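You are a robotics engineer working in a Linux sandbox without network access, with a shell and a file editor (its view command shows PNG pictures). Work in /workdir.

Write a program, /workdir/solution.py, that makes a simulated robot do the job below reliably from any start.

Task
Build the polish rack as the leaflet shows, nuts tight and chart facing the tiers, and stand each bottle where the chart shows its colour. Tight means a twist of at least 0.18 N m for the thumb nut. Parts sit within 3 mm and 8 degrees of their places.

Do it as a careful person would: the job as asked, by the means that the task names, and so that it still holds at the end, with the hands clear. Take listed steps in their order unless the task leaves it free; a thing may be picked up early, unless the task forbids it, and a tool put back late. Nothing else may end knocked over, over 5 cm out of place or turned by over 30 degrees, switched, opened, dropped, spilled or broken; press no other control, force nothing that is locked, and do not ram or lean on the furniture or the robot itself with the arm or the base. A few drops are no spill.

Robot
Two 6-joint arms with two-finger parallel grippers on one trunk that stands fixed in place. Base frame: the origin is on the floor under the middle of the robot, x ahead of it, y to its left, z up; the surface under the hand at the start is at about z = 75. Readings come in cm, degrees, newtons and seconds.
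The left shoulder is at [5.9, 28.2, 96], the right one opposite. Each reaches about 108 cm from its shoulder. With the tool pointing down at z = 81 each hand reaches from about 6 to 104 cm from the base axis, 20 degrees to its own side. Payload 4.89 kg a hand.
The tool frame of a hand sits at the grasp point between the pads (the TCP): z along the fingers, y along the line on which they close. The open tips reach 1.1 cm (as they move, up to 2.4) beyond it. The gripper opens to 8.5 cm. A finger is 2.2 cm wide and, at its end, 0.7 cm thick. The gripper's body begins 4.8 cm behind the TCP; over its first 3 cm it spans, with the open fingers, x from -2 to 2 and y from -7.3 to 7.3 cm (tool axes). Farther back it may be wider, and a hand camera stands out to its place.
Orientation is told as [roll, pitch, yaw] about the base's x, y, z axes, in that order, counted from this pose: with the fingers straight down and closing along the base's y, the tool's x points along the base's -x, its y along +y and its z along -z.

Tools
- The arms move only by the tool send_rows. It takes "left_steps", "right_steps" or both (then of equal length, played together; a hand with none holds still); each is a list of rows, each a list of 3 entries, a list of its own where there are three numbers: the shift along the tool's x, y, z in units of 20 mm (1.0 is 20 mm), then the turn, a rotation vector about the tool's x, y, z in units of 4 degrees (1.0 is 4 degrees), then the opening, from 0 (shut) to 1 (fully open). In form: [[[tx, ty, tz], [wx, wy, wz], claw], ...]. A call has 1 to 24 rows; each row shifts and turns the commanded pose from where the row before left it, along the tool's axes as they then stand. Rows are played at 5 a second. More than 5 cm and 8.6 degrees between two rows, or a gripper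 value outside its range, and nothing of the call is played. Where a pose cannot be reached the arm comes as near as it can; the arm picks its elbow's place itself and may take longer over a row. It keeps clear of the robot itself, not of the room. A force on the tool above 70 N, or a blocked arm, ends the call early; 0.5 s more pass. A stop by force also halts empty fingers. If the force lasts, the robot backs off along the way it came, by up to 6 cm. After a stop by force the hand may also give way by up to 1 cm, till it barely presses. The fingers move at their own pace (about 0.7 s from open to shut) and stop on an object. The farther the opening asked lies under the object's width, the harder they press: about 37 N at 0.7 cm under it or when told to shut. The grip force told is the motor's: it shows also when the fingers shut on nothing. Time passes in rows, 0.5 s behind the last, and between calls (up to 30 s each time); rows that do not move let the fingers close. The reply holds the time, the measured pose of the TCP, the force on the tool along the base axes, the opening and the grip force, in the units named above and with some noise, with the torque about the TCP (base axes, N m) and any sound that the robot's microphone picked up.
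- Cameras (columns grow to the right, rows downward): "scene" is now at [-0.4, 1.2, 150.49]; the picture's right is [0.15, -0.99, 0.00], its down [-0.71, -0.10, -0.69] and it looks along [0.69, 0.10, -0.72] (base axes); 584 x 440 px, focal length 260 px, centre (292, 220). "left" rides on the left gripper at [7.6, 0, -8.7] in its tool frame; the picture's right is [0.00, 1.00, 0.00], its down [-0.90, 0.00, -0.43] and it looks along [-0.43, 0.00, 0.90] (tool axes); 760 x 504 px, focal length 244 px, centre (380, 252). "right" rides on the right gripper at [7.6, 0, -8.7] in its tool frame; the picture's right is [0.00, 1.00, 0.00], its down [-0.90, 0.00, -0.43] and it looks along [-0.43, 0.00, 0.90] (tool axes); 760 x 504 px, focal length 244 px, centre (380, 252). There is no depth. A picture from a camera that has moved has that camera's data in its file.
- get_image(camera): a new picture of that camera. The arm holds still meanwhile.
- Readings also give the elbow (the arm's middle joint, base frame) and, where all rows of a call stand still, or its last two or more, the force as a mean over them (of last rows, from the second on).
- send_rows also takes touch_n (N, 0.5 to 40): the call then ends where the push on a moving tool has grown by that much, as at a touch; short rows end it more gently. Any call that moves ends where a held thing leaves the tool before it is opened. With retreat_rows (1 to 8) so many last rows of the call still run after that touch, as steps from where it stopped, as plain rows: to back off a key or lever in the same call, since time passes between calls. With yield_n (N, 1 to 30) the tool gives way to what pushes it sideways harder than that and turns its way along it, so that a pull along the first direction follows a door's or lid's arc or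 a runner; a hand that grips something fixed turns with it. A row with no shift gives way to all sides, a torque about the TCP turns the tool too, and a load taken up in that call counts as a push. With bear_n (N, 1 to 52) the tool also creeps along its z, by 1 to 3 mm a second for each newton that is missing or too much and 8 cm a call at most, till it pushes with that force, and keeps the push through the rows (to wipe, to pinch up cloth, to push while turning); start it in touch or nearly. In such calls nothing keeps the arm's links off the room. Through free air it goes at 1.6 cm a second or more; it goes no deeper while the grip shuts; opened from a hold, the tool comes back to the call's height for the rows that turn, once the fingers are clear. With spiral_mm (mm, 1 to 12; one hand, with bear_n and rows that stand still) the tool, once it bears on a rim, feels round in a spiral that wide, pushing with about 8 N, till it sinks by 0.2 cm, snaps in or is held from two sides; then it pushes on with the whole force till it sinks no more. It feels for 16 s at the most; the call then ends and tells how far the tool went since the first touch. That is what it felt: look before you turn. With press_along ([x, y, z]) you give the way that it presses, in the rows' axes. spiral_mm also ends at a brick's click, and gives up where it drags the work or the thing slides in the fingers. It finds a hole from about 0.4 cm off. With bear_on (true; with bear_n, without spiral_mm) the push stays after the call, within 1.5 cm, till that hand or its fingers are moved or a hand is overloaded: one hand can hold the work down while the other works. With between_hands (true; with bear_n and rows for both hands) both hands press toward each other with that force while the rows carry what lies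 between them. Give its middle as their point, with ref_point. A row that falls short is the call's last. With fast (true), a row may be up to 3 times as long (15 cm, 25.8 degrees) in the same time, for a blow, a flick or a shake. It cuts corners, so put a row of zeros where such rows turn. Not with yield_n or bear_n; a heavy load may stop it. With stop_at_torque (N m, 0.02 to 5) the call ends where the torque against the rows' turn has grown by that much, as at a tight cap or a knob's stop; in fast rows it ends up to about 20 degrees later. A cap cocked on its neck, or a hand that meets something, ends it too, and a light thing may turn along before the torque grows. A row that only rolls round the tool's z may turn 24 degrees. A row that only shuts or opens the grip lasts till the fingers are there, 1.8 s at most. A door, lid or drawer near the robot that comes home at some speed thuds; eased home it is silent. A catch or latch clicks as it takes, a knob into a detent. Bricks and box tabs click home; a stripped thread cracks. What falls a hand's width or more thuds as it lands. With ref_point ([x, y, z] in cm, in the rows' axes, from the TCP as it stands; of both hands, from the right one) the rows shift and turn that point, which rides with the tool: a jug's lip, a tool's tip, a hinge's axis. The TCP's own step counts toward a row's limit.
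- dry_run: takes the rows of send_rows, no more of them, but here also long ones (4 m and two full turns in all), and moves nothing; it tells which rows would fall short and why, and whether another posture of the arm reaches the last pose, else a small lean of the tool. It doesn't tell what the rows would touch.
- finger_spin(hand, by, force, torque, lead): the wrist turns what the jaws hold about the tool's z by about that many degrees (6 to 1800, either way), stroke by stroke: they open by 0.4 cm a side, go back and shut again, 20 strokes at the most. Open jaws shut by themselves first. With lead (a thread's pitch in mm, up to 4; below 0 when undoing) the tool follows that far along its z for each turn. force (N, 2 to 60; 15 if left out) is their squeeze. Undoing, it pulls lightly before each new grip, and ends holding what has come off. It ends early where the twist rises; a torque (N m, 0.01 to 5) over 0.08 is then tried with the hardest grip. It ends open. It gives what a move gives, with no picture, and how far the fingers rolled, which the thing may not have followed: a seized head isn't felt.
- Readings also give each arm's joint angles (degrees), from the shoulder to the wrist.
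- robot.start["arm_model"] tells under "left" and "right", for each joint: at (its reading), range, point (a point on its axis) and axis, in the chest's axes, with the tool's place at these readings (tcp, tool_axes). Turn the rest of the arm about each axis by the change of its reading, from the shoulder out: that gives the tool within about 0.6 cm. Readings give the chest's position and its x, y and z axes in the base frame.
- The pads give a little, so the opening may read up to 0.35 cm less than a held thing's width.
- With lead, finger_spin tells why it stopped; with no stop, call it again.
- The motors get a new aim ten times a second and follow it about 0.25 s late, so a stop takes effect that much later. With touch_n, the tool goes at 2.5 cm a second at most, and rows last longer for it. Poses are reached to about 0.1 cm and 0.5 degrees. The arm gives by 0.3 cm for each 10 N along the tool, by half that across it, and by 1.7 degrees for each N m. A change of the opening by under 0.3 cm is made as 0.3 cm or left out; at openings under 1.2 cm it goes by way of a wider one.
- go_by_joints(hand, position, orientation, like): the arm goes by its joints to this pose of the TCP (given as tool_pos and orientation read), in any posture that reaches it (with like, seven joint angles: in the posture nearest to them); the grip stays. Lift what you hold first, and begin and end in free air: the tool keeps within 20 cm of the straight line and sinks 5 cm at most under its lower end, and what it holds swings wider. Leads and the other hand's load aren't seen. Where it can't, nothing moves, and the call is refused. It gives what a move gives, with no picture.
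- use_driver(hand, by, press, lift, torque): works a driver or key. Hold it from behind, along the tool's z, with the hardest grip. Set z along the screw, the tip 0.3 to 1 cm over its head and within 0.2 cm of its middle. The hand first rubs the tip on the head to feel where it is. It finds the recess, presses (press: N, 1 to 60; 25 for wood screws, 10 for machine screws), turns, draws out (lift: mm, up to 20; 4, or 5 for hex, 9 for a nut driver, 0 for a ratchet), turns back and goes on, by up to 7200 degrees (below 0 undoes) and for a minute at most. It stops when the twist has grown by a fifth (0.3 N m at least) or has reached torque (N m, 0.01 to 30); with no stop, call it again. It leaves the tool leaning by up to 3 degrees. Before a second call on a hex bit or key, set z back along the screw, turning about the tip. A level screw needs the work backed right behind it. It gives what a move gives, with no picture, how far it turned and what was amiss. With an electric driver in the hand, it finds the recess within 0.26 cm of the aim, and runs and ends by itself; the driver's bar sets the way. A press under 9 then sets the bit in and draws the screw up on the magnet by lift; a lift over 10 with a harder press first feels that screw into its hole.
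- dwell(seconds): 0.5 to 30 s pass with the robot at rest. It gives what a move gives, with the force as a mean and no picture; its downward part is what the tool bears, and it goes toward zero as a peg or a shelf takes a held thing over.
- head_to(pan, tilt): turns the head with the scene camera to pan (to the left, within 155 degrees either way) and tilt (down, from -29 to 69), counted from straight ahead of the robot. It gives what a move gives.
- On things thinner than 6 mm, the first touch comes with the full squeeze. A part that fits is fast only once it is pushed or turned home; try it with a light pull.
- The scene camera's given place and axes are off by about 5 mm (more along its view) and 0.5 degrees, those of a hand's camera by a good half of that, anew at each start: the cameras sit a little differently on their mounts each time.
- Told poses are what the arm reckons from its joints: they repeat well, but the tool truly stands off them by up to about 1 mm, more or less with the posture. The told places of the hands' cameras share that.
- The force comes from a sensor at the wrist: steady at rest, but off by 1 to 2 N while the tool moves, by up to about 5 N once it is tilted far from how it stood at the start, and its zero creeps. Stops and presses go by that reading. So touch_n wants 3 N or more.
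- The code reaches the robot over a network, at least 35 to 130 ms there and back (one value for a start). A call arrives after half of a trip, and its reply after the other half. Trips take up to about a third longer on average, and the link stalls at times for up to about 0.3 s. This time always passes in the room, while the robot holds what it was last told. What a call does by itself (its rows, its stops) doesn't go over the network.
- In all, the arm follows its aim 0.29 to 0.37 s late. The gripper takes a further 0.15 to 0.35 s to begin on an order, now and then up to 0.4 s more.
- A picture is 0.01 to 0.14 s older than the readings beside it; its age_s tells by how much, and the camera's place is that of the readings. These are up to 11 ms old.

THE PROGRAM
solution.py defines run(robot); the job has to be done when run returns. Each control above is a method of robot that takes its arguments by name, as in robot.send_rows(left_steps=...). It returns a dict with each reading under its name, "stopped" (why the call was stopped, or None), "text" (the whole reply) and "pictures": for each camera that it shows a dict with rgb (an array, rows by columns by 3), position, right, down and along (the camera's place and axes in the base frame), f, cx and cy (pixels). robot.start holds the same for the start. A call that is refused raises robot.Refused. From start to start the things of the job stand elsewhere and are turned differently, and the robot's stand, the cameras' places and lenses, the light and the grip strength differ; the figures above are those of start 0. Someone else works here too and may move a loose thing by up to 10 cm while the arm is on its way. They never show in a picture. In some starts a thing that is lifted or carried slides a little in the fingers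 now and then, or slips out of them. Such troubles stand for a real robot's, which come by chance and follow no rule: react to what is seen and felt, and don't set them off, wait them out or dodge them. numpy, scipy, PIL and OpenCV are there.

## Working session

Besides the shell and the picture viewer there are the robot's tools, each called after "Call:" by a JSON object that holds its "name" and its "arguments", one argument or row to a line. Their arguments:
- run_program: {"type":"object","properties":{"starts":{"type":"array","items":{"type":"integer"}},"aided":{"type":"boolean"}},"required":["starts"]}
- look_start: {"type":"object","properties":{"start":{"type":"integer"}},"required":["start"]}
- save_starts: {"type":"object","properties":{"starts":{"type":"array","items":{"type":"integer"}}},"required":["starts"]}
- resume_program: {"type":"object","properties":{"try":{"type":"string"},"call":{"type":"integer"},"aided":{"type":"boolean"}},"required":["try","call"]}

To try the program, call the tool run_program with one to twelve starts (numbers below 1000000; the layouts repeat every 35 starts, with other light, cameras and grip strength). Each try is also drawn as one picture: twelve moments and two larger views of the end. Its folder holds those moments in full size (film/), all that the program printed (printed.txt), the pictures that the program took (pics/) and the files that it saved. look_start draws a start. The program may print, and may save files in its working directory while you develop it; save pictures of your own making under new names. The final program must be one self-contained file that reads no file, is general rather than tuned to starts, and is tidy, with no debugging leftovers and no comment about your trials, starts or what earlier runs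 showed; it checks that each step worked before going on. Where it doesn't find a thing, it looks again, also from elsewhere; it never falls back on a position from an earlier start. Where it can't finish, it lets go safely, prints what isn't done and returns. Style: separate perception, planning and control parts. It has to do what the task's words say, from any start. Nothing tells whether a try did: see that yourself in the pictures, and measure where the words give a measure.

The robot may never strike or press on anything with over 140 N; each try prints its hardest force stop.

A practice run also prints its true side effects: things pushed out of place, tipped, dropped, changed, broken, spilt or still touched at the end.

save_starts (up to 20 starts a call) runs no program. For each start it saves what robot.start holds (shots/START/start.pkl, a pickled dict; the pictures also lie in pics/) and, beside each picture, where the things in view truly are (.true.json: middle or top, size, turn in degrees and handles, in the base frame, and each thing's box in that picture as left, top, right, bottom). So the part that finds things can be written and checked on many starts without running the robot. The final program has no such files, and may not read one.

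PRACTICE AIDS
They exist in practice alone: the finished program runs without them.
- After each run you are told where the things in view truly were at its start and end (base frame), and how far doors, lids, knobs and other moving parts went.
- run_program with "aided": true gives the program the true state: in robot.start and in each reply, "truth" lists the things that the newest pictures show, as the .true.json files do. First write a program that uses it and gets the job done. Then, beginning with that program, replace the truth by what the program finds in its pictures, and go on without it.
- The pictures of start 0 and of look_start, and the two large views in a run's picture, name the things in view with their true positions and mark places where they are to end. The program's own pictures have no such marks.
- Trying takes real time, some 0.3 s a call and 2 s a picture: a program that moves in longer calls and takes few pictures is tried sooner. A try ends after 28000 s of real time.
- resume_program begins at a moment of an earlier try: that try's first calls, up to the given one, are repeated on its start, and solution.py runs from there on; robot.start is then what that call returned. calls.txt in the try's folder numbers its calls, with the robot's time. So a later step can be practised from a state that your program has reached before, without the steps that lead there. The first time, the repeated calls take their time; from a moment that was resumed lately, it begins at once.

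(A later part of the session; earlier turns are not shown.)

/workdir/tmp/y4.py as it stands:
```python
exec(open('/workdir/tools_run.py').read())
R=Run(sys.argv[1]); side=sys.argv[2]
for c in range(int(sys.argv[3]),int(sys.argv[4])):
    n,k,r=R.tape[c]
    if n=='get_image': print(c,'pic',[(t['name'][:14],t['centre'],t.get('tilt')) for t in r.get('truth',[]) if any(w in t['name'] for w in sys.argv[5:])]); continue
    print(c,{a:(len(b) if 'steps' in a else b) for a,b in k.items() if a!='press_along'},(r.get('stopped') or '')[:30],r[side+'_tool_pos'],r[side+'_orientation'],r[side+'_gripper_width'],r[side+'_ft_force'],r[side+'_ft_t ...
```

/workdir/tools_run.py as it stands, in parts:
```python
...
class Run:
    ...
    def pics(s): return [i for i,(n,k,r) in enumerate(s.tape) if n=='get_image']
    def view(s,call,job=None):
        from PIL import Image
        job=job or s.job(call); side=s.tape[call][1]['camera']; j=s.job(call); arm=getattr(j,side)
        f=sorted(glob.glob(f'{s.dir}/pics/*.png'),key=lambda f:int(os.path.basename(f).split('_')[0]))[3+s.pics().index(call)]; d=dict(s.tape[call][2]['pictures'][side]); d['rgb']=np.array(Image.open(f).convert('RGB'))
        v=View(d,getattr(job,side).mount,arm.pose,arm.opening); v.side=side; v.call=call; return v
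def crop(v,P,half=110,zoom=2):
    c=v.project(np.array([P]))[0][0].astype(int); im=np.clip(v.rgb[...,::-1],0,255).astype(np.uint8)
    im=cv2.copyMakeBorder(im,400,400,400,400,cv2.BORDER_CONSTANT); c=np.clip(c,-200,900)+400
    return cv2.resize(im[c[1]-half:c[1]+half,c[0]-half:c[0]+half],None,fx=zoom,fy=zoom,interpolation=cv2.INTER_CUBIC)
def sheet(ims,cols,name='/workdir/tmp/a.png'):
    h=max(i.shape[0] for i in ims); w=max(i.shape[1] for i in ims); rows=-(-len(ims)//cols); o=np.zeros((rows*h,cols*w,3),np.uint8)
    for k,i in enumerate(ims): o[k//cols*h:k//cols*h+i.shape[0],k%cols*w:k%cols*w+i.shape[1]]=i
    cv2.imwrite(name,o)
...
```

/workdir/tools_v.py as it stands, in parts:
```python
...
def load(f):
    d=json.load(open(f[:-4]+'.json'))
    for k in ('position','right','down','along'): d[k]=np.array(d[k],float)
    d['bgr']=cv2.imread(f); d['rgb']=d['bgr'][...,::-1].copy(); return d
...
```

```bash
cd /workdir && grep -n "=====" runs/021_start151/log.txt | head -30; awk '/===== right nut/{f=1} f' runs/021_start151/log.txt | cut -c1-220 | head -70
```

```text
28:[32 49s] >attempt ===== right side
44:[51 110s] >attempt ===== left side
52:[63 129s] >attempt ===== left side
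66:[80 153s] >attempt ===== bottom tier
80:[97 181s] >attempt ===== middle tier
93:[114 209s] >attempt ===== top tier
106:[131 237s] >attempt ===== chart
120:[149 269s] >attempt ===== left nut
135:[234 472s] >attempt ===== right nut
143:[247 494s] >attempt ===== right nut
151:[262 517s] >attempt ===== right nut
157:[271 530s] >attempt ===== right nut
164:[276 539s] >attempt ===== right nut
173:[291 563s] >attempt ===== right nut
180:[295 570s] >attempt ===== right nut
190:[305 586s] >attempt ===== right nut
[234 472s] >attempt ===== right nut
[234 472s]  plan nut [57.49, -34.8, 75.9] [0.0, 0.0, 0.0] s=0.91 right c=0.0 w=2.6 ['yaw 60 lean 0 gap 1.7', 'yaw -86 lean 0 gap 1.1'] 
[239 482s]  confirm True nut [57.5, -34.78, 75.9] [-0.0, 0.0, 59.9] s=0.94 moved [0.03, -0.0, 0.0, -0.0, 0.0, -0.11] 
[243 490s]  take F[0.0, 0.2, 0.0] M[-0.04, 0.04, -0.03] o2.67 
[244 490s]  fit_held [0.02, 0.03, 0.0, -0.0, 0.01, 0.0] s=0.94 
[245 492s] !!follow the nut has slipped out of the fingers
[245 492s] >recover .
[245 492s] >lose nut [57.41, -34.72, 94.79] [-0.2, -0.1, 59.7] s=0.94
[247 494s] >attempt ===== right nut
[247 494s] >search [ 57.4 -34.7  95.7]
[253 500s]  find_lacking True lacking [] 
[253 500s]  search True cpu2
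[253 500s]  plan nut [57.17, -35.06, 76.19] [-16.57, 2.37, -0.3] s=0.55 right c=0.0 w=2.6 ['yaw -90 lean 17 gap 1.1', 'yaw -86 lean 0 gap 1.1'] 
[257 508s]  confirm True nut [57.2, -34.87, 76.15] [-2.64, -12.73, -89.32] s=0.57 moved [-0.19, 0.03, 0.01, -0.1, 3.81, 0.43] 
[262 517s] !!take the fingers did not shut on the nut
[262 517s] >recover .
[262 517s] >attempt ===== right nut
[262 517s]  plan nut [57.2, -34.87, 76.15] [-2.64, -12.73, -89.32] s=0.57 right c=0.5 w=2.6 ['yaw -90 lean 13 gap 1.5', 'yaw -86 lean 0 gap 0.9'] 
[266 521s]  sighting nut 0.41 
[266 521s]  confirm True nut [57.5, -34.69, 75.9] [0.0, -0.0, -92.6] s=0.47 moved [-0.23, 0.32, -0.18, 2.26, 12.8, -2.97] 
[271 530s] !!take the fingers did not shut on the nut
[271 530s] >recover .
[271 530s] >attempt ===== right nut
[271 530s]  plan nut [57.5, -34.69, 75.9] [0.0, -0.0, -92.6] s=0.47 right c=0.5 w=2.6 ['yaw 72 lean 0 gap 2.0', 'yaw -86 lean 0 gap 0.9'] 
[276 539s]  sighting nut 0.27 
[276 539s]  confirm False nut [57.09, -34.74, 75.0] [-0.0, 0.0, 72.08] s=0.49 moved [-0.17, 0.38, -0.9, 0.0, -0.0, -0.31] 
[276 539s] >lose nut [57.09, -34.74, 75.0] [-0.0, 0.0, 72.08] s=0.49
[276 539s] !!pick the nut is not where it was
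[276 539s] >recover .
[276 539s] >attempt ===== right nut
[276 539s] >search [ 57.1 -34.7  75.9]
[282 547s]  find_lacking True lacking [] 
[282 547s]  search True cpu2
[282 547s]  plan nut [57.3, -34.62, 75.9] [0.0, 0.0, 0.0] s=0.46 right c=0.0 w=2.6 ['yaw -75 lean 0 gap 2.0', 'yaw -86 lean 0 gap 1.1'] 
[286 554s]  sighting nut 0.34 
[286 554s]  confirm True nut [57.23, -34.61, 75.9] [-0.0, -0.0, -74.88] s=0.45 moved [-0.03, -0.07, 0.0, -0.0, -0.0, 0.12] 
[291 563s] !!take the fingers did not shut on the nut
[291 563s] >recover .
[291 563s] >attempt ===== right nut
[291 563s]  plan nut [57.23, -34.61, 75.9] [-0.0, -0.0, -74.88] s=0.45 right c=0.5 w=2.6 ['yaw 60 lean 0 gap 1.6', 'yaw -86 lean 0 gap 0.9'] 
[295 570s]  sighting nut 0.15 
[295 570s]  confirm False nut [57.1, -34.65, 75.9] [0.0, 0.0, 60.18] s=0.28 moved [-0.1, 0.09, -0.0, -0.0, -0.0, 0.06] 
[295 570s] >lose nut [57.1, -34.65, 75.9] [0.0, 0.0, 60.18] s=0.28
[295 570s] !!pick the nut is not where it was
[295 570s] >recover .
[295 570s] >attempt ===== right nut
[295 570s] >search [ 57.1 -34.7  76.9]
[301 578s]  find_lacking True lacking [] 
[301 578s]  search True cpu2
[301 578s]  plan nut [57.05, -33.39, 75.9] [-0.0, -0.0, 0.07] s=0.48 right c=0.0 w=2.6 ['yaw -90 lean 0 gap 1.7', 'yaw -86 lean 0 gap 1.1'] 
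[305 586s]  sighting nut 0.42 
[305 586s]  confirm False nut [57.08, -33.39, 75.9] [-0.0, 0.0, -89.95] s=0.43 moved [0.0, 0.03, 0.0, -0.0, 0.0, -0.02] 
[305 586s] >lose nut [57.08, -33.39, 75.9] [-0.0, 0.0, -89.95] s=0.43
[305 586s] !!pick the nut is not where it was
[305 586s] >recover .
[305 586s] >attempt ===== right nut
[305 586s] >search [ 57.1 -33.4  76.9]
[311 594s]  find_lacking True lacking [] 
[311 594s]  search True 
[311 594s]  plan nut [56.74, -33.96, 75.9] [-0.0, -0.0, 0.0] s=0.53 right c=0.5 w=2.6 ['yaw 75 lean 0 gap 1.9', 'yaw -86 lean 0 gap 0.9'] 
[315 601s]  sighting nut 0.31 
[315 601s]  confirm False nut [56.76, -33.88, 75.9] [0.0, -0.0, 75.03] s=0.45 moved [0.08, 0.0, -0.0, 0.0, -0.0, 0.02] 
[315 601s] >lose nut [56.76, -33.88, 75.9] [0.0, -0.0, 75.03] s=0.45
[315 601s] !!pick the nut is not where it was
[315 601s] >recover .
[315 601s] >recover .
```

```bash
cd /workdir && cat > tmp/z1.py <<'E'
exec(open('/workdir/tools_run.py').read())
R=Run('021_start151')
ims=[]
for c in [c for c in R.pics() if 236<c<316]:
    v=R.view(c); im=crop(v,np.array([57.2,-34.7,76.8]),half=40,zoom=4); cv2.putText(im,str(c),(5,20),0,0.7,(0,0,255),2); ims.append(im)
sheet(ims[:20],5)
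E
python3 tmp/z1.py; python3 tmp/y4.py 021_start151 right 243 263
```

```text
243 {'right_steps': 4}  [57.38, -34.72, 81.44] [-0.1, 0.0, 59.7] 2.67 [0.0, 0.2, 0.0] [-0.04, 0.04, -0.03]
244 pic []
245 {'right_steps': 24} stopped in row 5 (right hand): [57.39, -34.73, 97.86] [-0.2, -0.1, 59.7] 1.16 [-0.3, -0.1, 0.0] [0.0, -0.02, -0.01]
246 {'right_steps': 1}  [57.39, -34.73, 97.89] [-0.2, 0.0, 59.7] 4.03 [-0.1, -0.2, -0.2] [0.02, 0.02, -0.01]
247 {'right_steps': 2}  [57.35, -34.71, 100.91] [-0.2, 0.0, 59.7] 4.03 [-0.3, 0.5, -0.3] [-0.06, -0.02, -0.01]
248 {'right_steps': 8}  [57.39, -25.77, 100.0] [-0.3, 0.1, 0.1] 4.03 [0.5, 0.1, 0.4] [-0.02, 0.09, -0.02]
249 pic []
250 {'right_steps': 5}  [57.33, -43.73, 99.98] [0.0, 0.1, 0.2] 4.03 [-0.2, 0.0, 0.3] [-0.02, 0.01, -0.01]
251 pic []
252 {'right_steps': 4}  [68.37, -34.7, 99.99] [0.1, 0.0, 0.2] 4.03 [-0.4, 0.1, 0.1] [-0.02, -0.02, -0.01]
253 pic []
254 {'right_steps': 13}  [61.84, -32.7, 91.04] [-2.6, -16.5, -89.6] 4.03 [0.0, -0.1, -0.6] [-0.01, 0.03, -0.03]
255 pic []
256 {'right_steps': 3}  [57.51, -32.65, 84.36] [-2.3, -16.5, -89.6] 4.03 [-0.1, 0.0, -0.3] [0.0, 0.02, -0.02]
257 pic []
258 {'right_steps': 1}  [57.33, -34.16, 84.37] [-2.3, -12.8, -89.6] 4.03 [-0.5, 0.2, 0.0] [-0.03, -0.03, 0.0]
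259 {'right_steps': 6, 'touch_n': 5}  [57.34, -34.22, 79.15] [-2.3, -12.9, -89.6] 4.03 [0.0, 0.2, -0.4] [-0.04, 0.03, -0.02]
260 {'right_steps': 1}  [57.35, -34.21, 79.18] [-2.8, -12.9, -89.5] 1.91 [-0.3, 0.5, 2.4] [-0.11, 0.01, -0.01]
261 {'right_steps': 1}  [57.36, -34.2, 79.07] [-2.8, -12.9, -89.5] 3.99 [-0.1, 0.3, -0.5] [-0.05, 0.01, -0.01]
262 {'right_steps': 3}  [57.34, -34.23, 84.39] [-2.6, -12.4, -89.0] 3.99 [0.2, 0.3, -0.4] [-0.06, 0.07, -0.03]
```

View /workdir/tmp/a.png

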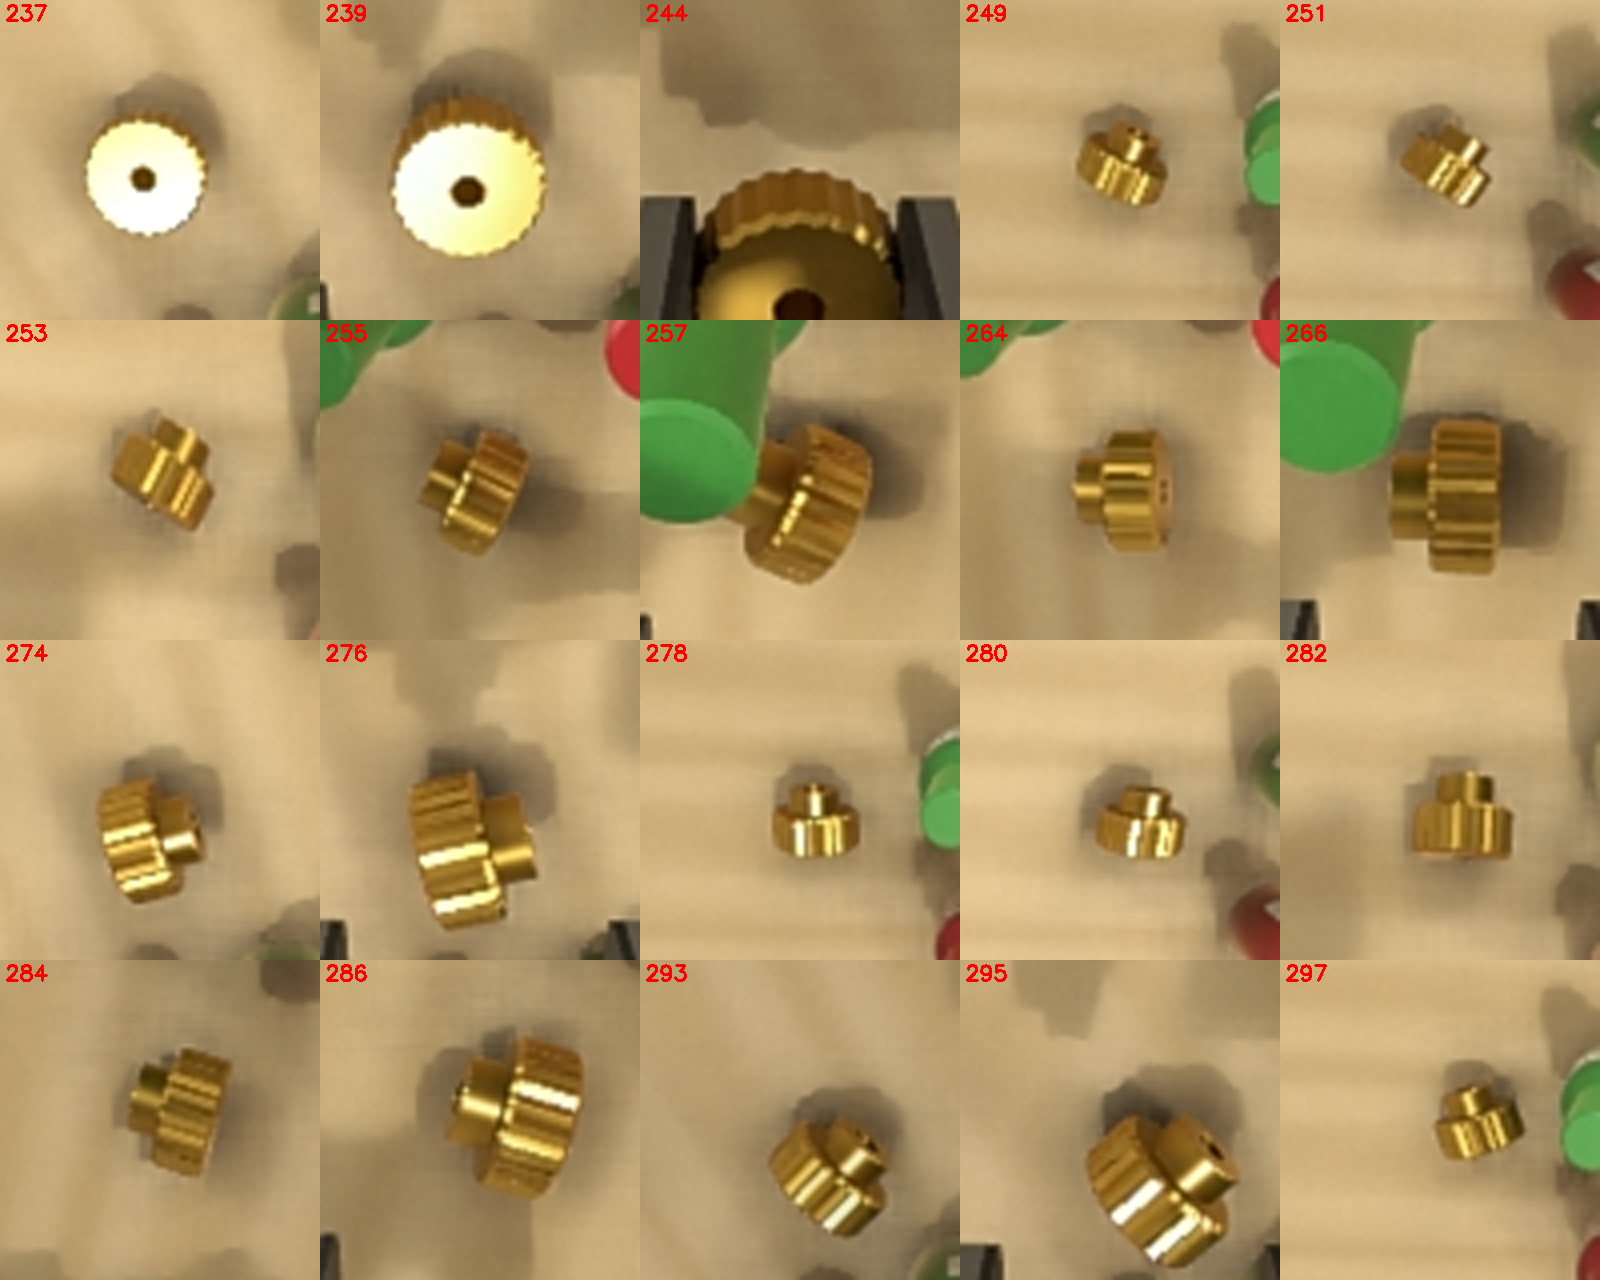

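```bash
cd /workdir && for d in runs/01[3-9]_* runs/02*; do [ -f $d/log.txt ] && grep -H -A3 "slipped out\|slid in the\|slid too far" $d/log.txt | grep -E "slipped out|slid|>lose" | sed 's/runs\///; s/\/log.txt//' | cut -c1-150; done
```

```text
015_start67:[509 1113s] !!attempt the green bottle has slid too far in the fingers
016_start102:[76 145s] !!follow the tier has slipped out of the fingers
016_start102-[76 145s] >lose tier [66.01, 16.74, 88.24] [-0.1, -0.2, -82.7] s=0.97
016_start81:[92 173s] !!follow the tier has slipped out of the fingers
016_start81-[92 173s] >lose tier [62.78, 25.08, 78.4] [-0.0, -0.1, -92.8] s=0.99
016_start81:[344 726s] !!follow the purple bottle has slipped out of the fingers
016_start81-[344 726s] >lose bottle purple [47.91, -24.48, 78.89] [-90.0, -89.8, 99.1] s=0.88
016_start81:[406 829s] !!follow the blue bottle has slipped out of the fingers
016_start81-[406 829s] >lose bottle blue [47.91, -21.68, 78.89] [-180.0, -90.0, 161.4] s=0.84
016_start81:[472 934s] !!check_lift the teal bottle has slid in the fingers
019_start55:[45 95s] !!check_lift the side has slid in the fingers
019_start99:[59 141s] !!follow the side has slipped out of the fingers
019_start99-[59 141s] >lose side [50.83, 46.96, 86.69] [0.1, 0.1, 1.3] s=0.93
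020_start132:[192 367s] !!follow the nut has slipped out of the fingers
020_start132-[192 367s] >lose nut [72.33, -46.23, 106.04] [0.1, -11.53, 0.08] s=0.84
020_start135:[381 815s] !!check_lift the teal bottle has slid in the fingers
021_start151:[63 129s] !!check_lift the side has slid in the fingers
021_start151:[245 492s] !!follow the nut has slipped out of the fingers
021_start151-[245 492s] >lose nut [57.41, -34.72, 94.79] [-0.2, -0.1, 59.7] s=0.94
021_start153:[43 98s] !!check_lift the side has slid in the fingers
021_start153:[156 291s] !!follow the nut has slipped out of the fingers
021_start153-[156 291s] >lose nut [48.69, -18.98, 92.42] [-0.0, -0.1, -0.3] s=0.89
021_start153:[477 971s] !!follow the orange bottle has slipped out of the fingers
021_start153-[477 971s] >lose bottle orange [57.14, -13.52, 92.82] [0.0, 0.0, 0.1] s=0.71
021_start165:[43 96s] !!follow the side has slipped out of the fingers
021_start165-[43 96s] >lose side [69.82, 30.0, 86.55] [0.3, -0.2, 13.7] s=0.91
021_start167:[78 164s] !!follow the tier has slipped out of the fingers
021_start167-[78 164s] >lose tier [52.1, 12.81, 86.13] [-0.4, -0.1, -164.2] s=0.98
021_start167:[182 311s] !!follow the tier has slipped out of the fingers
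021_start167-[182 311s] >lose tier [53.39, 9.88, 81.11] [0.0, 0.2, -179.3] s=1.00
```

```bash
cd /workdir && awk '/===== right side/{f=1} f' runs/021_start165/log.txt | cut -c1-200 | head -40; cat runs/021_start165/printed.txt | head; python3 tmp/y4.py 021_start165 left 30 50 side tier | cut -c1-330
```

```text
[32 48s] >attempt ===== right side
[32 48s]  plan side [69.78, 36.84, 77.5] [0.0, -0.0, 0.12] s=0.80 left c=0.0 w=1.2 ['yaw 0 lean 0 gap 0.5', 'yaw 83 lean 0 gap 2.0'] 
[37 86s]  confirm True side [69.79, 36.79, 77.5] [-0.0, 0.0, 0.04] s=0.91 moved [0.0, -0.05, -0.0, -0.0, 0.0, -0.07] 
[41 94s]  take F[-0.2, 0.2, -1.4] M[0.0, -0.05, -0.01] o1.19 
[42 94s]  fit_held [0.02, 0.09, 0.0, -0.02, 0.01, 0.15] s=0.90 
[43 96s] !!follow the side has slipped out of the fingers
[43 96s] >recover .
[43 96s] >lose side [69.82, 30.0, 86.55] [0.3, -0.2, 13.7] s=0.91
[45 98s] >attempt ===== right side
[45 98s]  plan side [69.8, 41.33, 77.5] [-0.0, -0.0, -0.03] s=0.84 left c=0.0 w=1.2 ['yaw -0 lean 0 gap 2.0', 'yaw 83 lean 0 gap 2.0'] 
[49 101s]  confirm True side [69.85, 41.26, 77.1] [0.0, 0.0, 0.1] s=0.82 moved [0.05, -0.07, -0.4, 0.0, 0.0, 0.13] 
[53 108s]  take F[0.1, 0.0, -1.1] M[0.0, 0.0, -0.04] o1.19 
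[54 108s]  fit_held [-0.14, 0.09, 0.34, -0.03, 1.14, 0.12] s=0.87 
[56 113s]  measure_load slip [-0.01, 0.03, 0.24, 0.0, 0.29, -0.01] s=0.90 F[-0.1, 0.4, -0.7] M[-0.07, -0.04, -0.02] o1.19 
[56 113s]  track_rack True [0.04, 0.05, -0.01, -0.0, -0.0, -0.03] 
[58 117s]  follow STOP stopped in row 11 (left hand): the force on the tool changed by as muc F[0.1, 0.6, 0.0] M[-0.15, -0.01, -0.03] o1.19 
[58 117s]  lower_to True h=-0.03 F[0.1, 0.6, 0.0] M[-0.15, -0.01, -0.03] o1.19 
[59 119s]  press_down (20, 6) {} z=76.59 F[-3.9, 0.7, 19.5] M[-0.19, 0.15, -0.04] o1.19 
[59 119s]  insert True off [-0.04, -0.05, -0.05, 0.1, 0.29, -0.09] 
[61 122s]  follow STOP it fell short F[0.0, 0.5, -0.3] M[-0.06, -0.05, -0.02] o3.20 
[62 122s]  track_rack True [-0.11, -0.0, 0.02, -0.0, -0.0, -0.08] 
[62 122s]  sighting side 0.94 
[62 122s] >attempt ===== left side
[62 122s] >search [69.8 30.  93.5]
[68 131s]  sighting tier 0.08 
[68 131s]  sighting tier 0.07 
[68 131s]  sighting tier 0.06 
[68 131s]  sighting tier 0.03 
[68 131s]  sighting tier 0.05 
[68 131s]  sighting tier 0.03 
[68 131s]  sighting tier 0.06 
[68 131s]  sighting tier 0.01 
[68 131s]  sighting tier 0.03 
[68 131s]  find_lacking False lacking [('tier', 1), ('side', 1)] cpu5
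[74 148s]  find_lacking False lacking [('tier', 1), ('side', 1)] cpu5
[99 188s]  find_lacking False lacking [('tier', 1), ('side', 1)] cpu13
[99 188s]  search False cpu27
[99 188s] !!attempt the side is not to be found
[99 188s] >recover .
right side: the side has slipped out of the fingers
Stopped: the side is not to be found.
Not done: left side, bottom tier, middle tier, top tier, chart, left nut, right nut, black bottle, pink bottle, purple bottle, blue bottle, teal bottle, green bottle, yellow bottle, orange bottle, red bottle
30 pic [('stepped side', [69.7, 41.2, 84.4], 0), ('stepped side', [69.7, 36.7, 84.4], 0), ('bottle tier', [69.7, 30.8, 76.9], 0), ('bottle tier', [68.4, 24.7, 76.9], 0), ('bottle tier', [69.8, 16.2, 76.9], 0)]
31 {'right_steps': 5}  [46.03, 59.94, 112.95] [-0.1, 0.0, 0.1] 8.51 [-0.1, 0.1, 0.0] [0.02, -0.03, -0.02]
32 pic [('stepped side', [69.7, 41.2, 84.4], 0), ('stepped side', [69.7, 36.7, 84.4], 0), ('bottle tier', [69.7, 30.8, 76.9], 0), ('bottle tier', [68.4, 24.7, 76.9], 0), ('bottle tier', [69.8, 16.2, 76.9], 0)]
33 {'right_steps': 9}  [46.03, 59.93, 112.95] [-0.2, 0.0, 0.1] 8.51 [-0.1, 0.3, -0.3] [-0.02, -0.06, -0.02]
34 {'left_steps': 10}  [73.77, 40.8, 97.17] [0.0, 0.0, 0.2] 3.2 [-0.1, 0.8, 0.3] [-0.13, -0.04, -0.03]
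35 pic [('stepped side', [69.7, 41.2, 84.4], 0), ('stepped side', [69.7, 36.7, 84.4], 0), ('bottle tier', [69.7, 30.8, 76.9], 0), ('bottle tier', [68.4, 24.7, 76.9], 0), ('bottle tier', [69.8, 16.2, 76.9], 0)]
36 {'left_steps': 3}  [71.84, 36.84, 90.58] [0.0, 0.0, 0.2] 3.2 [-0.2, 0.7, 0.3] [-0.08, -0.03, -0.03]
37 pic [('stepped side', [69.7, 41.2, 84.4], 0), ('stepped side', [69.7, 36.7, 84.4], 0), ('bottle tier', [69.7, 30.8, 76.9], 0), ('bottle tier', [68.4, 24.7, 76.9], 0), ('bottle tier', [69.8, 16.2, 76.9], 0)]
38 {'left_steps': 1}  [71.84, 36.84, 90.59] [0.0, 0.0, 0.2] 3.2 [-0.2, 0.5, 0.3] [-0.05, -0.04, -0.03]
39 {'left_steps': 6, 'touch_n': 5}  [71.83, 36.81, 85.04] [0.0, 0.0, 0.2] 3.2 [0.1, 0.0, 0.6] [0.02, -0.01, -0.02]
40 {'left_steps': 1}  [71.83, 36.8, 85.04] [0.0, 0.0, -0.3] 1.19 [0.0, -0.4, 0.3] [-0.06, -0.01, 0.0]
41 {'left_steps': 4}  [71.82, 36.8, 87.5] [0.0, 0.0, -0.3] 1.19 [-0.2, 0.2, -1.4] [0.0, -0.05, -0.01]
42 pic [('stepped side', [69.7, 41.2, 84.4], 0), ('stepped side', [69.7, 36.8, 86.9], 0), ('bottle tier', [69.7, 30.8, 76.9], 0), ('bottle tier', [68.4, 24.7, 76.9], 0), ('bottle tier', [69.8, 16.2, 76.9], 0)]
43 {'left_steps': 18} stopped in row 6 (left hand):  [71.79, 30.44, 94.1] [0.3, -0.2, 13.7] 0.0 [0.6, 0.5, 0.3] [-0.07, 0.06, -0.02]
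44 {'left_steps': 1}  [71.78, 30.42, 94.09] [0.2, -0.2, 13.7] 3.2 [0.1, 0.5, 0.2] [-0.06, -0.01, -0.02]
45 {'left_steps': 2}  [71.8, 30.44, 97.08] [0.2, -0.2, 13.7] 3.2 [0.1, 0.4, -0.4] [-0.05, -0.02, -0.03]
46 {'left_steps': 4}  [73.82, 45.32, 97.17] [-0.2, -0.1, 0.0] 3.2 [0.1, -0.3, 0.2] [0.08, 0.0, -0.04]
47 pic [('stepped side', [69.7, 41.2, 84.4], 0), ('stepped side', [69.6, 36.6, 84.4], 0), ('bottle tier', [69.7, 30.8, 76.9], 0), ('bottle tier', [68.4, 24.7, 76.9], 0), ('bottle tier', [69.8, 16.2, 76.9], 0)]
48 {'left_steps': 3}  [71.78, 41.34, 90.6] [0.1, 0.0, 0.1] 3.2 [0.2, 0.3, -0.2] [-0.01, -0.01, -0.01]
49 pic [('stepped side', [69.7, 41.2, 84.4], 0), ('stepped side', [69.6, 36.6, 84.4], 0), ('bottle tier', [69.7, 30.8, 76.9], 0), ('bottle tier', [68.4, 24.7, 76.9], 0), ('bottle tier', [69.8, 16.2, 76.9], 0)]
```

```bash
cd /workdir && python3 tmp/y4.py 021_start165 left 53 66 side | cut -c1-230; python3 tmp/y4.py 021_start167 left 76 82 tier | cut -c1-260;  python3 - <<'E'
import pickle
for n in ('021_start165','021_start167','021_start151','021_start153','019_start99','016_start102','016_start81'):
    T=pickle.load(open(f'/workdir/runs/{n}/tape.pkl','rb'))
    for c,(k,kw,r) in enumerate(T):
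        if isinstance(r,dict) and ('left the' in str(r.get('stopped')) or 'leaves' in str(r.get('stopped')) or 'no longer' in str(r.get('stopped')) or 'slip' in str(r.get('stopped'))): print(n,c,r['stopped'],[ (a,r[a]) for a in r if 'sound' in a or 'heard' in a])
E
```

```text
53 {'left_steps': 4}  [71.82, 41.24, 87.17] [0.1, 0.0, 0.1] 1.19 [0.1, 0.0, -1.1] [0.0, 0.0, -0.04]
54 pic [('stepped side', [69.7, 41.2, 86.9], 0), ('stepped side', [69.6, 36.6, 84.4], 0)]
55 {'left_steps': 18}  [71.63, -0.84, 88.29] [0.1, 0.2, 82.6] 1.19 [-0.1, 0.4, -0.7] [-0.07, -0.04, -0.02]
56 pic [('stepped side', [71.4, -2.9, 88.0], 0), ('stepped side', [70.0, 27.3, 78.5], 90)]
57 {'left_steps': 2}  [71.65, -0.74, 87.18] [0.2, -0.2, 82.6] 1.19 [-0.3, -0.2, -1.1] [0.0, -0.08, -0.03]
58 {'left_steps': 11, 'touch_n': 4} stopped in row 11 (left hand): [71.65, -0.77, 83.97] [0.2, -0.1, 82.6] 1.19 [0.1, 0.6, 0.0] [-0.15, -0.01, -0.03]
59 {'left_steps': 6, 'bear_n': 20}  [71.68, -0.79, 83.94] [0.1, 0.0, 82.5] 1.19 [-3.9, 0.7, 19.5] [-0.19, 0.15, -0.04]
60 {'left_steps': 1}  [71.68, -0.79, 83.95] [0.2, 0.0, 82.6] 3.2 [-0.2, 0.4, 0.3] [-0.04, -0.08, -0.01]
61 {'left_steps': 3}  [71.64, -0.78, 88.4] [0.1, -0.4, 82.6] 3.2 [0.0, 0.5, -0.3] [-0.06, -0.05, -0.02]
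62 pic [('stepped side', [71.4, -2.9, 83.6], 0), ('stepped side', [70.0, 27.3, 78.5], 90)]
63 {'left_steps': 16}  [69.72, 21.02, 100.01] [0.1, -0.1, 0.0] 3.2 [-0.1, 0.2, 0.2] [-0.01, -0.04, -0.02]
64 pic [('stepped side', [71.4, -2.9, 83.6], 0), ('stepped side', [70.0, 27.3, 78.5], 90)]
65 {'left_steps': 5}  [69.73, 38.91, 100.02] [-0.1, -0.2, 0.1] 3.2 [0.0, 0.4, 0.3] [-0.04, -0.03, -0.01]
76 {'left_steps': 4}  [46.12, 26.91, 81.04] [0.1, 0.0, 1.3] 4.19 [0.7, -0.4, -1.1] [0.06, 0.11, -0.02]
77 pic [('bottle tier', [53.6, 42.2, 76.9], 0), ('bottle tier', [53.2, 34.9, 76.9], 0), ('bottle tier', [46.3, 26.9, 79.4], 0)]
78 {'left_steps': 18} stopped in row 14 (left hand): [52.1, 12.82, 88.75] [-0.1, 0.4, -74.2] 2.72 [1.7, 0.4, -0.3] [-0.06, 0.24, -0.01]
79 {'left_steps': 1}  [52.1, 12.82, 88.75] [-0.1, 0.3, -74.2] 5.8 [1.7, 0.2, -0.5] [-0.04, 0.23, 0.0]
80 {'left_steps': 2}  [52.09, 12.81, 91.79] [-0.1, 0.3, -74.2] 5.8 [0.7, 0.0, 0.5] [0.03, 0.1, 0.0]
81 {'left_steps': 10}  [55.28, 38.79, 90.54] [-0.2, 0.2, -3.3] 5.0 [1.6, 0.0, -0.5] [-0.02, 0.22, -0.02]
021_start165 43 stopped in row 6 (left hand): the held thing left the tool; the commanded pose is now the measured one [('heard', 'thud')]
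021_start167 78 stopped in row 14 (left hand): the held thing left the tool; the commanded pose is now the measured one []
021_start167 182 stopped in row 4 (right hand): the held thing left the tool; the commanded pose is now the measured one []
021_start151 245 stopped in row 5 (right hand): the held thing left the tool; the commanded pose is now the measured one []
021_start153 156 stopped in row 4 (right hand): the held thing left the tool; the commanded pose is now the measured one []
021_start153 477 stopped in row 5 (right hand): the held thing left the tool; the commanded pose is now the measured one []
019_start99 59 stopped in row 4 (left hand): the held thing left the tool; the commanded pose is now the measured one []
016_start102 76 stopped in row 5 (left hand): the held thing left the tool; the commanded pose is now the measured one []
016_start81 92 stopped in row 4 (left hand): the held thing left the tool; the commanded pose is now the measured one []
016_start81 406 stopped in row 4 (right hand): the held thing left the tool; the commanded pose is now the measured one []
```

```bash
cd /workdir && cat tools_edit.py; cat devlib.py | head -50; cat dev/e9.py; awk '/===== pink bottle/{f=1} /===== purple/{f=0} f' runs/021_start143/log.txt | cut -c1-190 | head -44
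```

```text
def sub(path, old, new, count=1):
    p='/workdir/dev/'+path; s=open(p).read()
    assert s.count(old)>=1, (path, old)
    assert count!=1 or s.count(old)==1, (path, old, s.count(old))
    open(p,'w').write(s.replace(old,new))
def between(path, start, end, new):
    p='/workdir/dev/'+path; s=open(p).read()
    assert s.count(start)==1,(path,start,s.count(start))
    a=s.index(start); b=s.index(end,a+1) if end else len(s)
    open(p,'w').write(s[:a]+new+s[b:])
import glob, json, pickle, sys, os, time
for _f in sorted(glob.glob('/workdir/dev/p[0-9]*.py')): exec(compile(open(_f).read(),_f,'exec'))
import tools_v
from tools_mont import mont
def file_view(f, mount, opening=8.5):
    d=tools_v.load(f)
    cam=pose_from_axes(d['position'],d['right'],d['down'],d['along'])
    v=View(d,mount,None if 'scene' in f else cam@inverse(CAMERA_IN_TOOL),opening); v.file=f
    return v
def overlay(view, items, zoom=2, blockers=(), crop=True, mask=False, pad=15):
    im=np.clip(view.rgb[...,::-1],0,255).astype(np.uint8).copy()
    if mask: im[view.open==0]=im[view.open==0]//2+np.array([0,0,90],np.uint8)
    im=cv2.resize(im,None,fx=zoom,fy=zoom,interpolation=cv2.INTER_CUBIC); al=[]
    for it in items:
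        _,P,N,r=visible_edges(view,it,[*items,*blockers])
        if not len(P): continue
        uv=view.project(P)[0]; o,s=search_edges(view,uv,N,r,2); al.append(uv)
        for p,oo,ss in zip(uv,o,s):
            c=(0,255,0) if ss>2.5 and abs(oo)<1 else (0,0,255)
            cv2.circle(im,tuple(np.round(((p+0.5)*zoom-0.5)*16).astype(int).tolist()),14,c,-1,cv2.LINE_AA,4)
    if crop and al:
        al=np.concatenate(al); lo=np.maximum((al.min(0)-pad)*zoom,0).astype(int); hi=((al.max(0)+pad)*zoom).astype(int)
        im=im[lo[1]:hi[1],lo[0]:hi[0]]
    return im
def show(it):
    e=Rotation.from_matrix(it.pose[:3,:3]).as_euler('xyz',degrees=True)
    return f"{it.shape.name}{' '+it.colour if it.colour else ''} {it.place.round(2).tolist()} {e.round(2).tolist()} s={it.support:.2f}"
def fitto(ims,w=620,h=460):
    return [cv2.resize(i,None,fx=min(w/i.shape[1],h/i.shape[0]),fy=min(w/i.shape[1],h/i.shape[0]),interpolation=cv2.INTER_AREA) for i in ims]
def measure(items, views, maker, params, rounds=10, free=FREE, blockers=()):
    """params: list of (global name, index or None). returns after printing"""
    G=globals()
    def get(p):
        v=G[p[0]]; return v if p[1] is None else (v[p[1]] if not isinstance(p[1],tuple) else v[p[1][0]][p[1][1]])
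    def put(p,x):
        if p[1] is None: G[p[0]]=x
        elif isinstance(p[1],tuple): v=[list(r) for r in G[p[0]]]; v[p[1][0]][p[1][1]]=x; G[p[0]]=v
        else: v=list(G[p[0]]); v[p[1]]=x; G[p[0]]=tuple(v)
    def alledges(sh,eye): return np.concatenate([sh.edges,*(lathe_outline(*l,eye) for l in sh.lathes)])
    for r in range(rounds):
        reach=[8,6,5,4,3,3][r] if r<6 else 2
        sh=maker()
        for it in items: it.shape=sh
        alts=[]
        for p in params:
            x=get(p); put(p,x+1e-4); alts.append(maker()); put(p,x)
        n=len(params)+6*len(items); A=np.eye(n)*1.0; b=np.zeros(n)
        for k,it in enumerate(items):
            A[len(params)+6*k:len(params)+6*k+6,len(params)+6*k:len(params)+6*k+6]+=np.diag(1/free**2)
            for v in views:


def _drop(job, item, height):
    planned = job.plan(item, [item.pose], Limits(-0.3))
    if not planned:
        return note('no plan', item)
    arm, transfer = planned
    job.tried[:] = [None, None]
    job.pick(arm, item, transfer)
    arm.rise(height - LIFT)
    width = arm.opening
    arm.load = None
    arm.follow([arm.aim, arm.aim, raised(arm.aim, 2), raised(arm.aim, 5), raised(arm.aim, 9)], width + 0.32)
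    item.pose = transfer.start
    note('DROPPED', item, height, item.place.round(1))
    job.look_around(arm, item.middle, job.NEAR_LOOKOUTS[0] + job.NEAR_LOOKOUTS[1][:2])
    _dump(job)
    job.scene.items.remove(item)


def _work(job):
    job.survey(); _dump(job)
    rng = np.random.default_rng(int(abs(job.scene.base.place[1]) * 1000))
    s = job.scene
    for item in [*s.loose(NUT), *s.loose(CHART), *s.loose(SIDE), *[b for b in s.of_shape(BOTTLE) if not is_fallen(b)][:2]]:
        try: _drop(job, item, rng.uniform(2.6, 6.0))
        except Setback as e: note('setback', e); job.recover()
Job.work = _work
[319 663s] >attempt ===== pink bottle
[319 663s]  plan bottle pink [64.72, -27.76, 75.9] [-0.0, 0.0, -0.07] s=0.85 right c=0.0 w=1.6 ['yaw -0 lean 12 gap 2.0', 'yaw 91 lean 12 gap 0.9'] 
[323 669s]  confirm True bottle pink [64.76, -27.79, 75.9] [-0.0, -0.0, -0.07] s=0.83 moved [0.03, -0.03, -0.0, 0.0, -0.0, 0.0] 
[327 676s]  take F[-0.3, -0.7, -0.4] M[0.08, -0.03, 0.02] o1.72 
[328 676s]  fit_held [0.0, -0.0, 0.0, 0.01, -0.0, -0.01] s=0.61 
[331 683s]  measure_load slip [0.17, -0.01, -0.03, -0.02, -0.29, 0.0] s=0.44 F[-0.8, -0.7, -0.5] M[0.08, -0.09, 0.01] o1.72 
[331 683s]  track_rack True [0.03, 0.05, 0.04, -0.0, 0.01, -0.1] 
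[333 686s]  follow STOP stopped in row 8 (right hand): the force on the tool changed by as muc F[-0.3, -0.5, 0.1] M[0.08, -0.04, 0.02] o1.72 
[333 686s]  lower_to True h=1.37 F[-0.3, -0.5, 0.1] M[0.08, -0.04, 0.02] o1.72 
[334 704s]  press_down (8, 3) {'spiral_mm': 3} z=86.29 F[-1.4, 1.8, 6.1] M[0.18, -0.01, 0.0] o1.72 
[334 704s]  insert False off [0.27, 0.04, 1.07, -0.07, -0.31, 0.42] 
[335 704s]  measure_load slip [0.17, -0.0, -0.03, -0.01, -0.3, 0.0] s=0.36 F[-1.4, 1.8, 6.1] M[0.18, -0.01, 0.0] o1.72 
[335 704s]  track_rack True [-0.03, 0.02, -0.01, -0.0, 0.0, -0.05] 
[336 706s] !!attempt the pink bottle does not go into its place
[336 706s] >recover .
[336 706s] >put_down [ 64.8 -27.8  75.9]
[338 711s]  measure_load slip [0.18, -0.0, -0.03, -0.01, -0.3, 0.0] s=0.51 F[0.2, -0.6, -0.3] M[0.06, 0.05, 0.03] o1.72 
[340 714s]  follow STOP stopped in row 10 (right hand): the force on the tool changed by as mu F[0.0, -0.5, 1.0] M[0.06, -0.04, 0.04] o1.72 
[340 714s]  lower_to True h=0.11 F[0.0, -0.5, 1.0] M[0.06, -0.04, 0.04] o1.72 
[342 717s] >attempt ===== pink bottle
[342 717s]  plan bottle pink [64.76, -27.79, 75.9] [-0.0, -0.0, -0.07] s=0.51 right c=0.6 w=1.6 ['yaw -0 lean 12 gap 2.0', 'yaw 90 lean 12 gap 1.2'] 
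[346 721s]  confirm False bottle pink [64.26, -27.79, 75.9] [-0.0, 0.0, -0.07] s=0.44 moved [-0.5, -0.0, 0.0, -0.0, 0.0, 0.0] 
[346 721s] >lose bottle pink [64.26, -27.79, 75.9] [-0.0, 0.0, -0.07] s=0.44
[346 721s] !!pick the pink bottle is not where it was
[346 721s] >recover .
[346 721s] >attempt ===== pink bottle
[346 721s] >search [ 64.3 -27.8  79.5]
[352 727s]  find_lacking True lacking [] 
[352 727s]  search True 
[352 727s]  plan bottle pink [63.63, -27.77, 75.9] [-0.0, 0.0, -0.0] s=0.87 right c=0.0 w=1.6 ['yaw -0 lean 12 gap 1.7', 'yaw 90 lean 12 gap 0.9'] 
[356 734s]  confirm True bottle pink [63.6, -27.79, 75.9] [-0.0, 0.0, -0.0] s=0.89 moved [-0.03, -0.02, 0.0, 0.0, -0.0, 0.0] 
[360 741s]  take F[0.2, -0.6, -1.1] M[0.07, 0.01, 0.01] o1.72 
[363 747s]  measure_load slip [-0.06, -0.01, 0.01, -0.04, -0.1, 0.01] s=0.46 F[-0.3, -0.6, -0.6] M[0.07, -0.04, 0.01] o1.72 
[363 747s]  track_rack True [-0.01, -0.04, -0.03, -0.01, -0.0, 0.01] 
[365 752s]  follow STOP stopped in row 12 (right hand): the force on the tool changed by as mu F[0.1, -0.6, 0.6] M[0.09, 0.01, 0.02] o1.72 
[365 752s]  lower_to True h=0.03 F[0.1, -0.6, 0.6] M[0.09, 0.01, 0.02] o1.72 
[365 752s]  insert True off [0.01, -0.07, 0.03, -0.07, 0.09, 0.08] 
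[368 754s]  track_rack True [-0.01, 0.01, 0.05, -0.0, 0.0, -0.01] 
[368 754s]  sighting pink bottle 0.81 
```

```bash
cd /workdir && cat > tmp/z1.py <<'E'
exec(open('/workdir/tools_run.py').read())
R=Run('021_start167')
ims=[]
for c in [c for c in R.pics() if 86<c<135][:6]:
    v=R.view(c); im=crop(v,np.array([50.8,14.1,77.6]),half=150,zoom=1.5); cv2.putText(im,str(c),(5,20),0,0.7,(0,0,255),2); ims.append(im)
sheet(ims,3)
E
python3 tmp/z1.py
```

```text
(no output)
```

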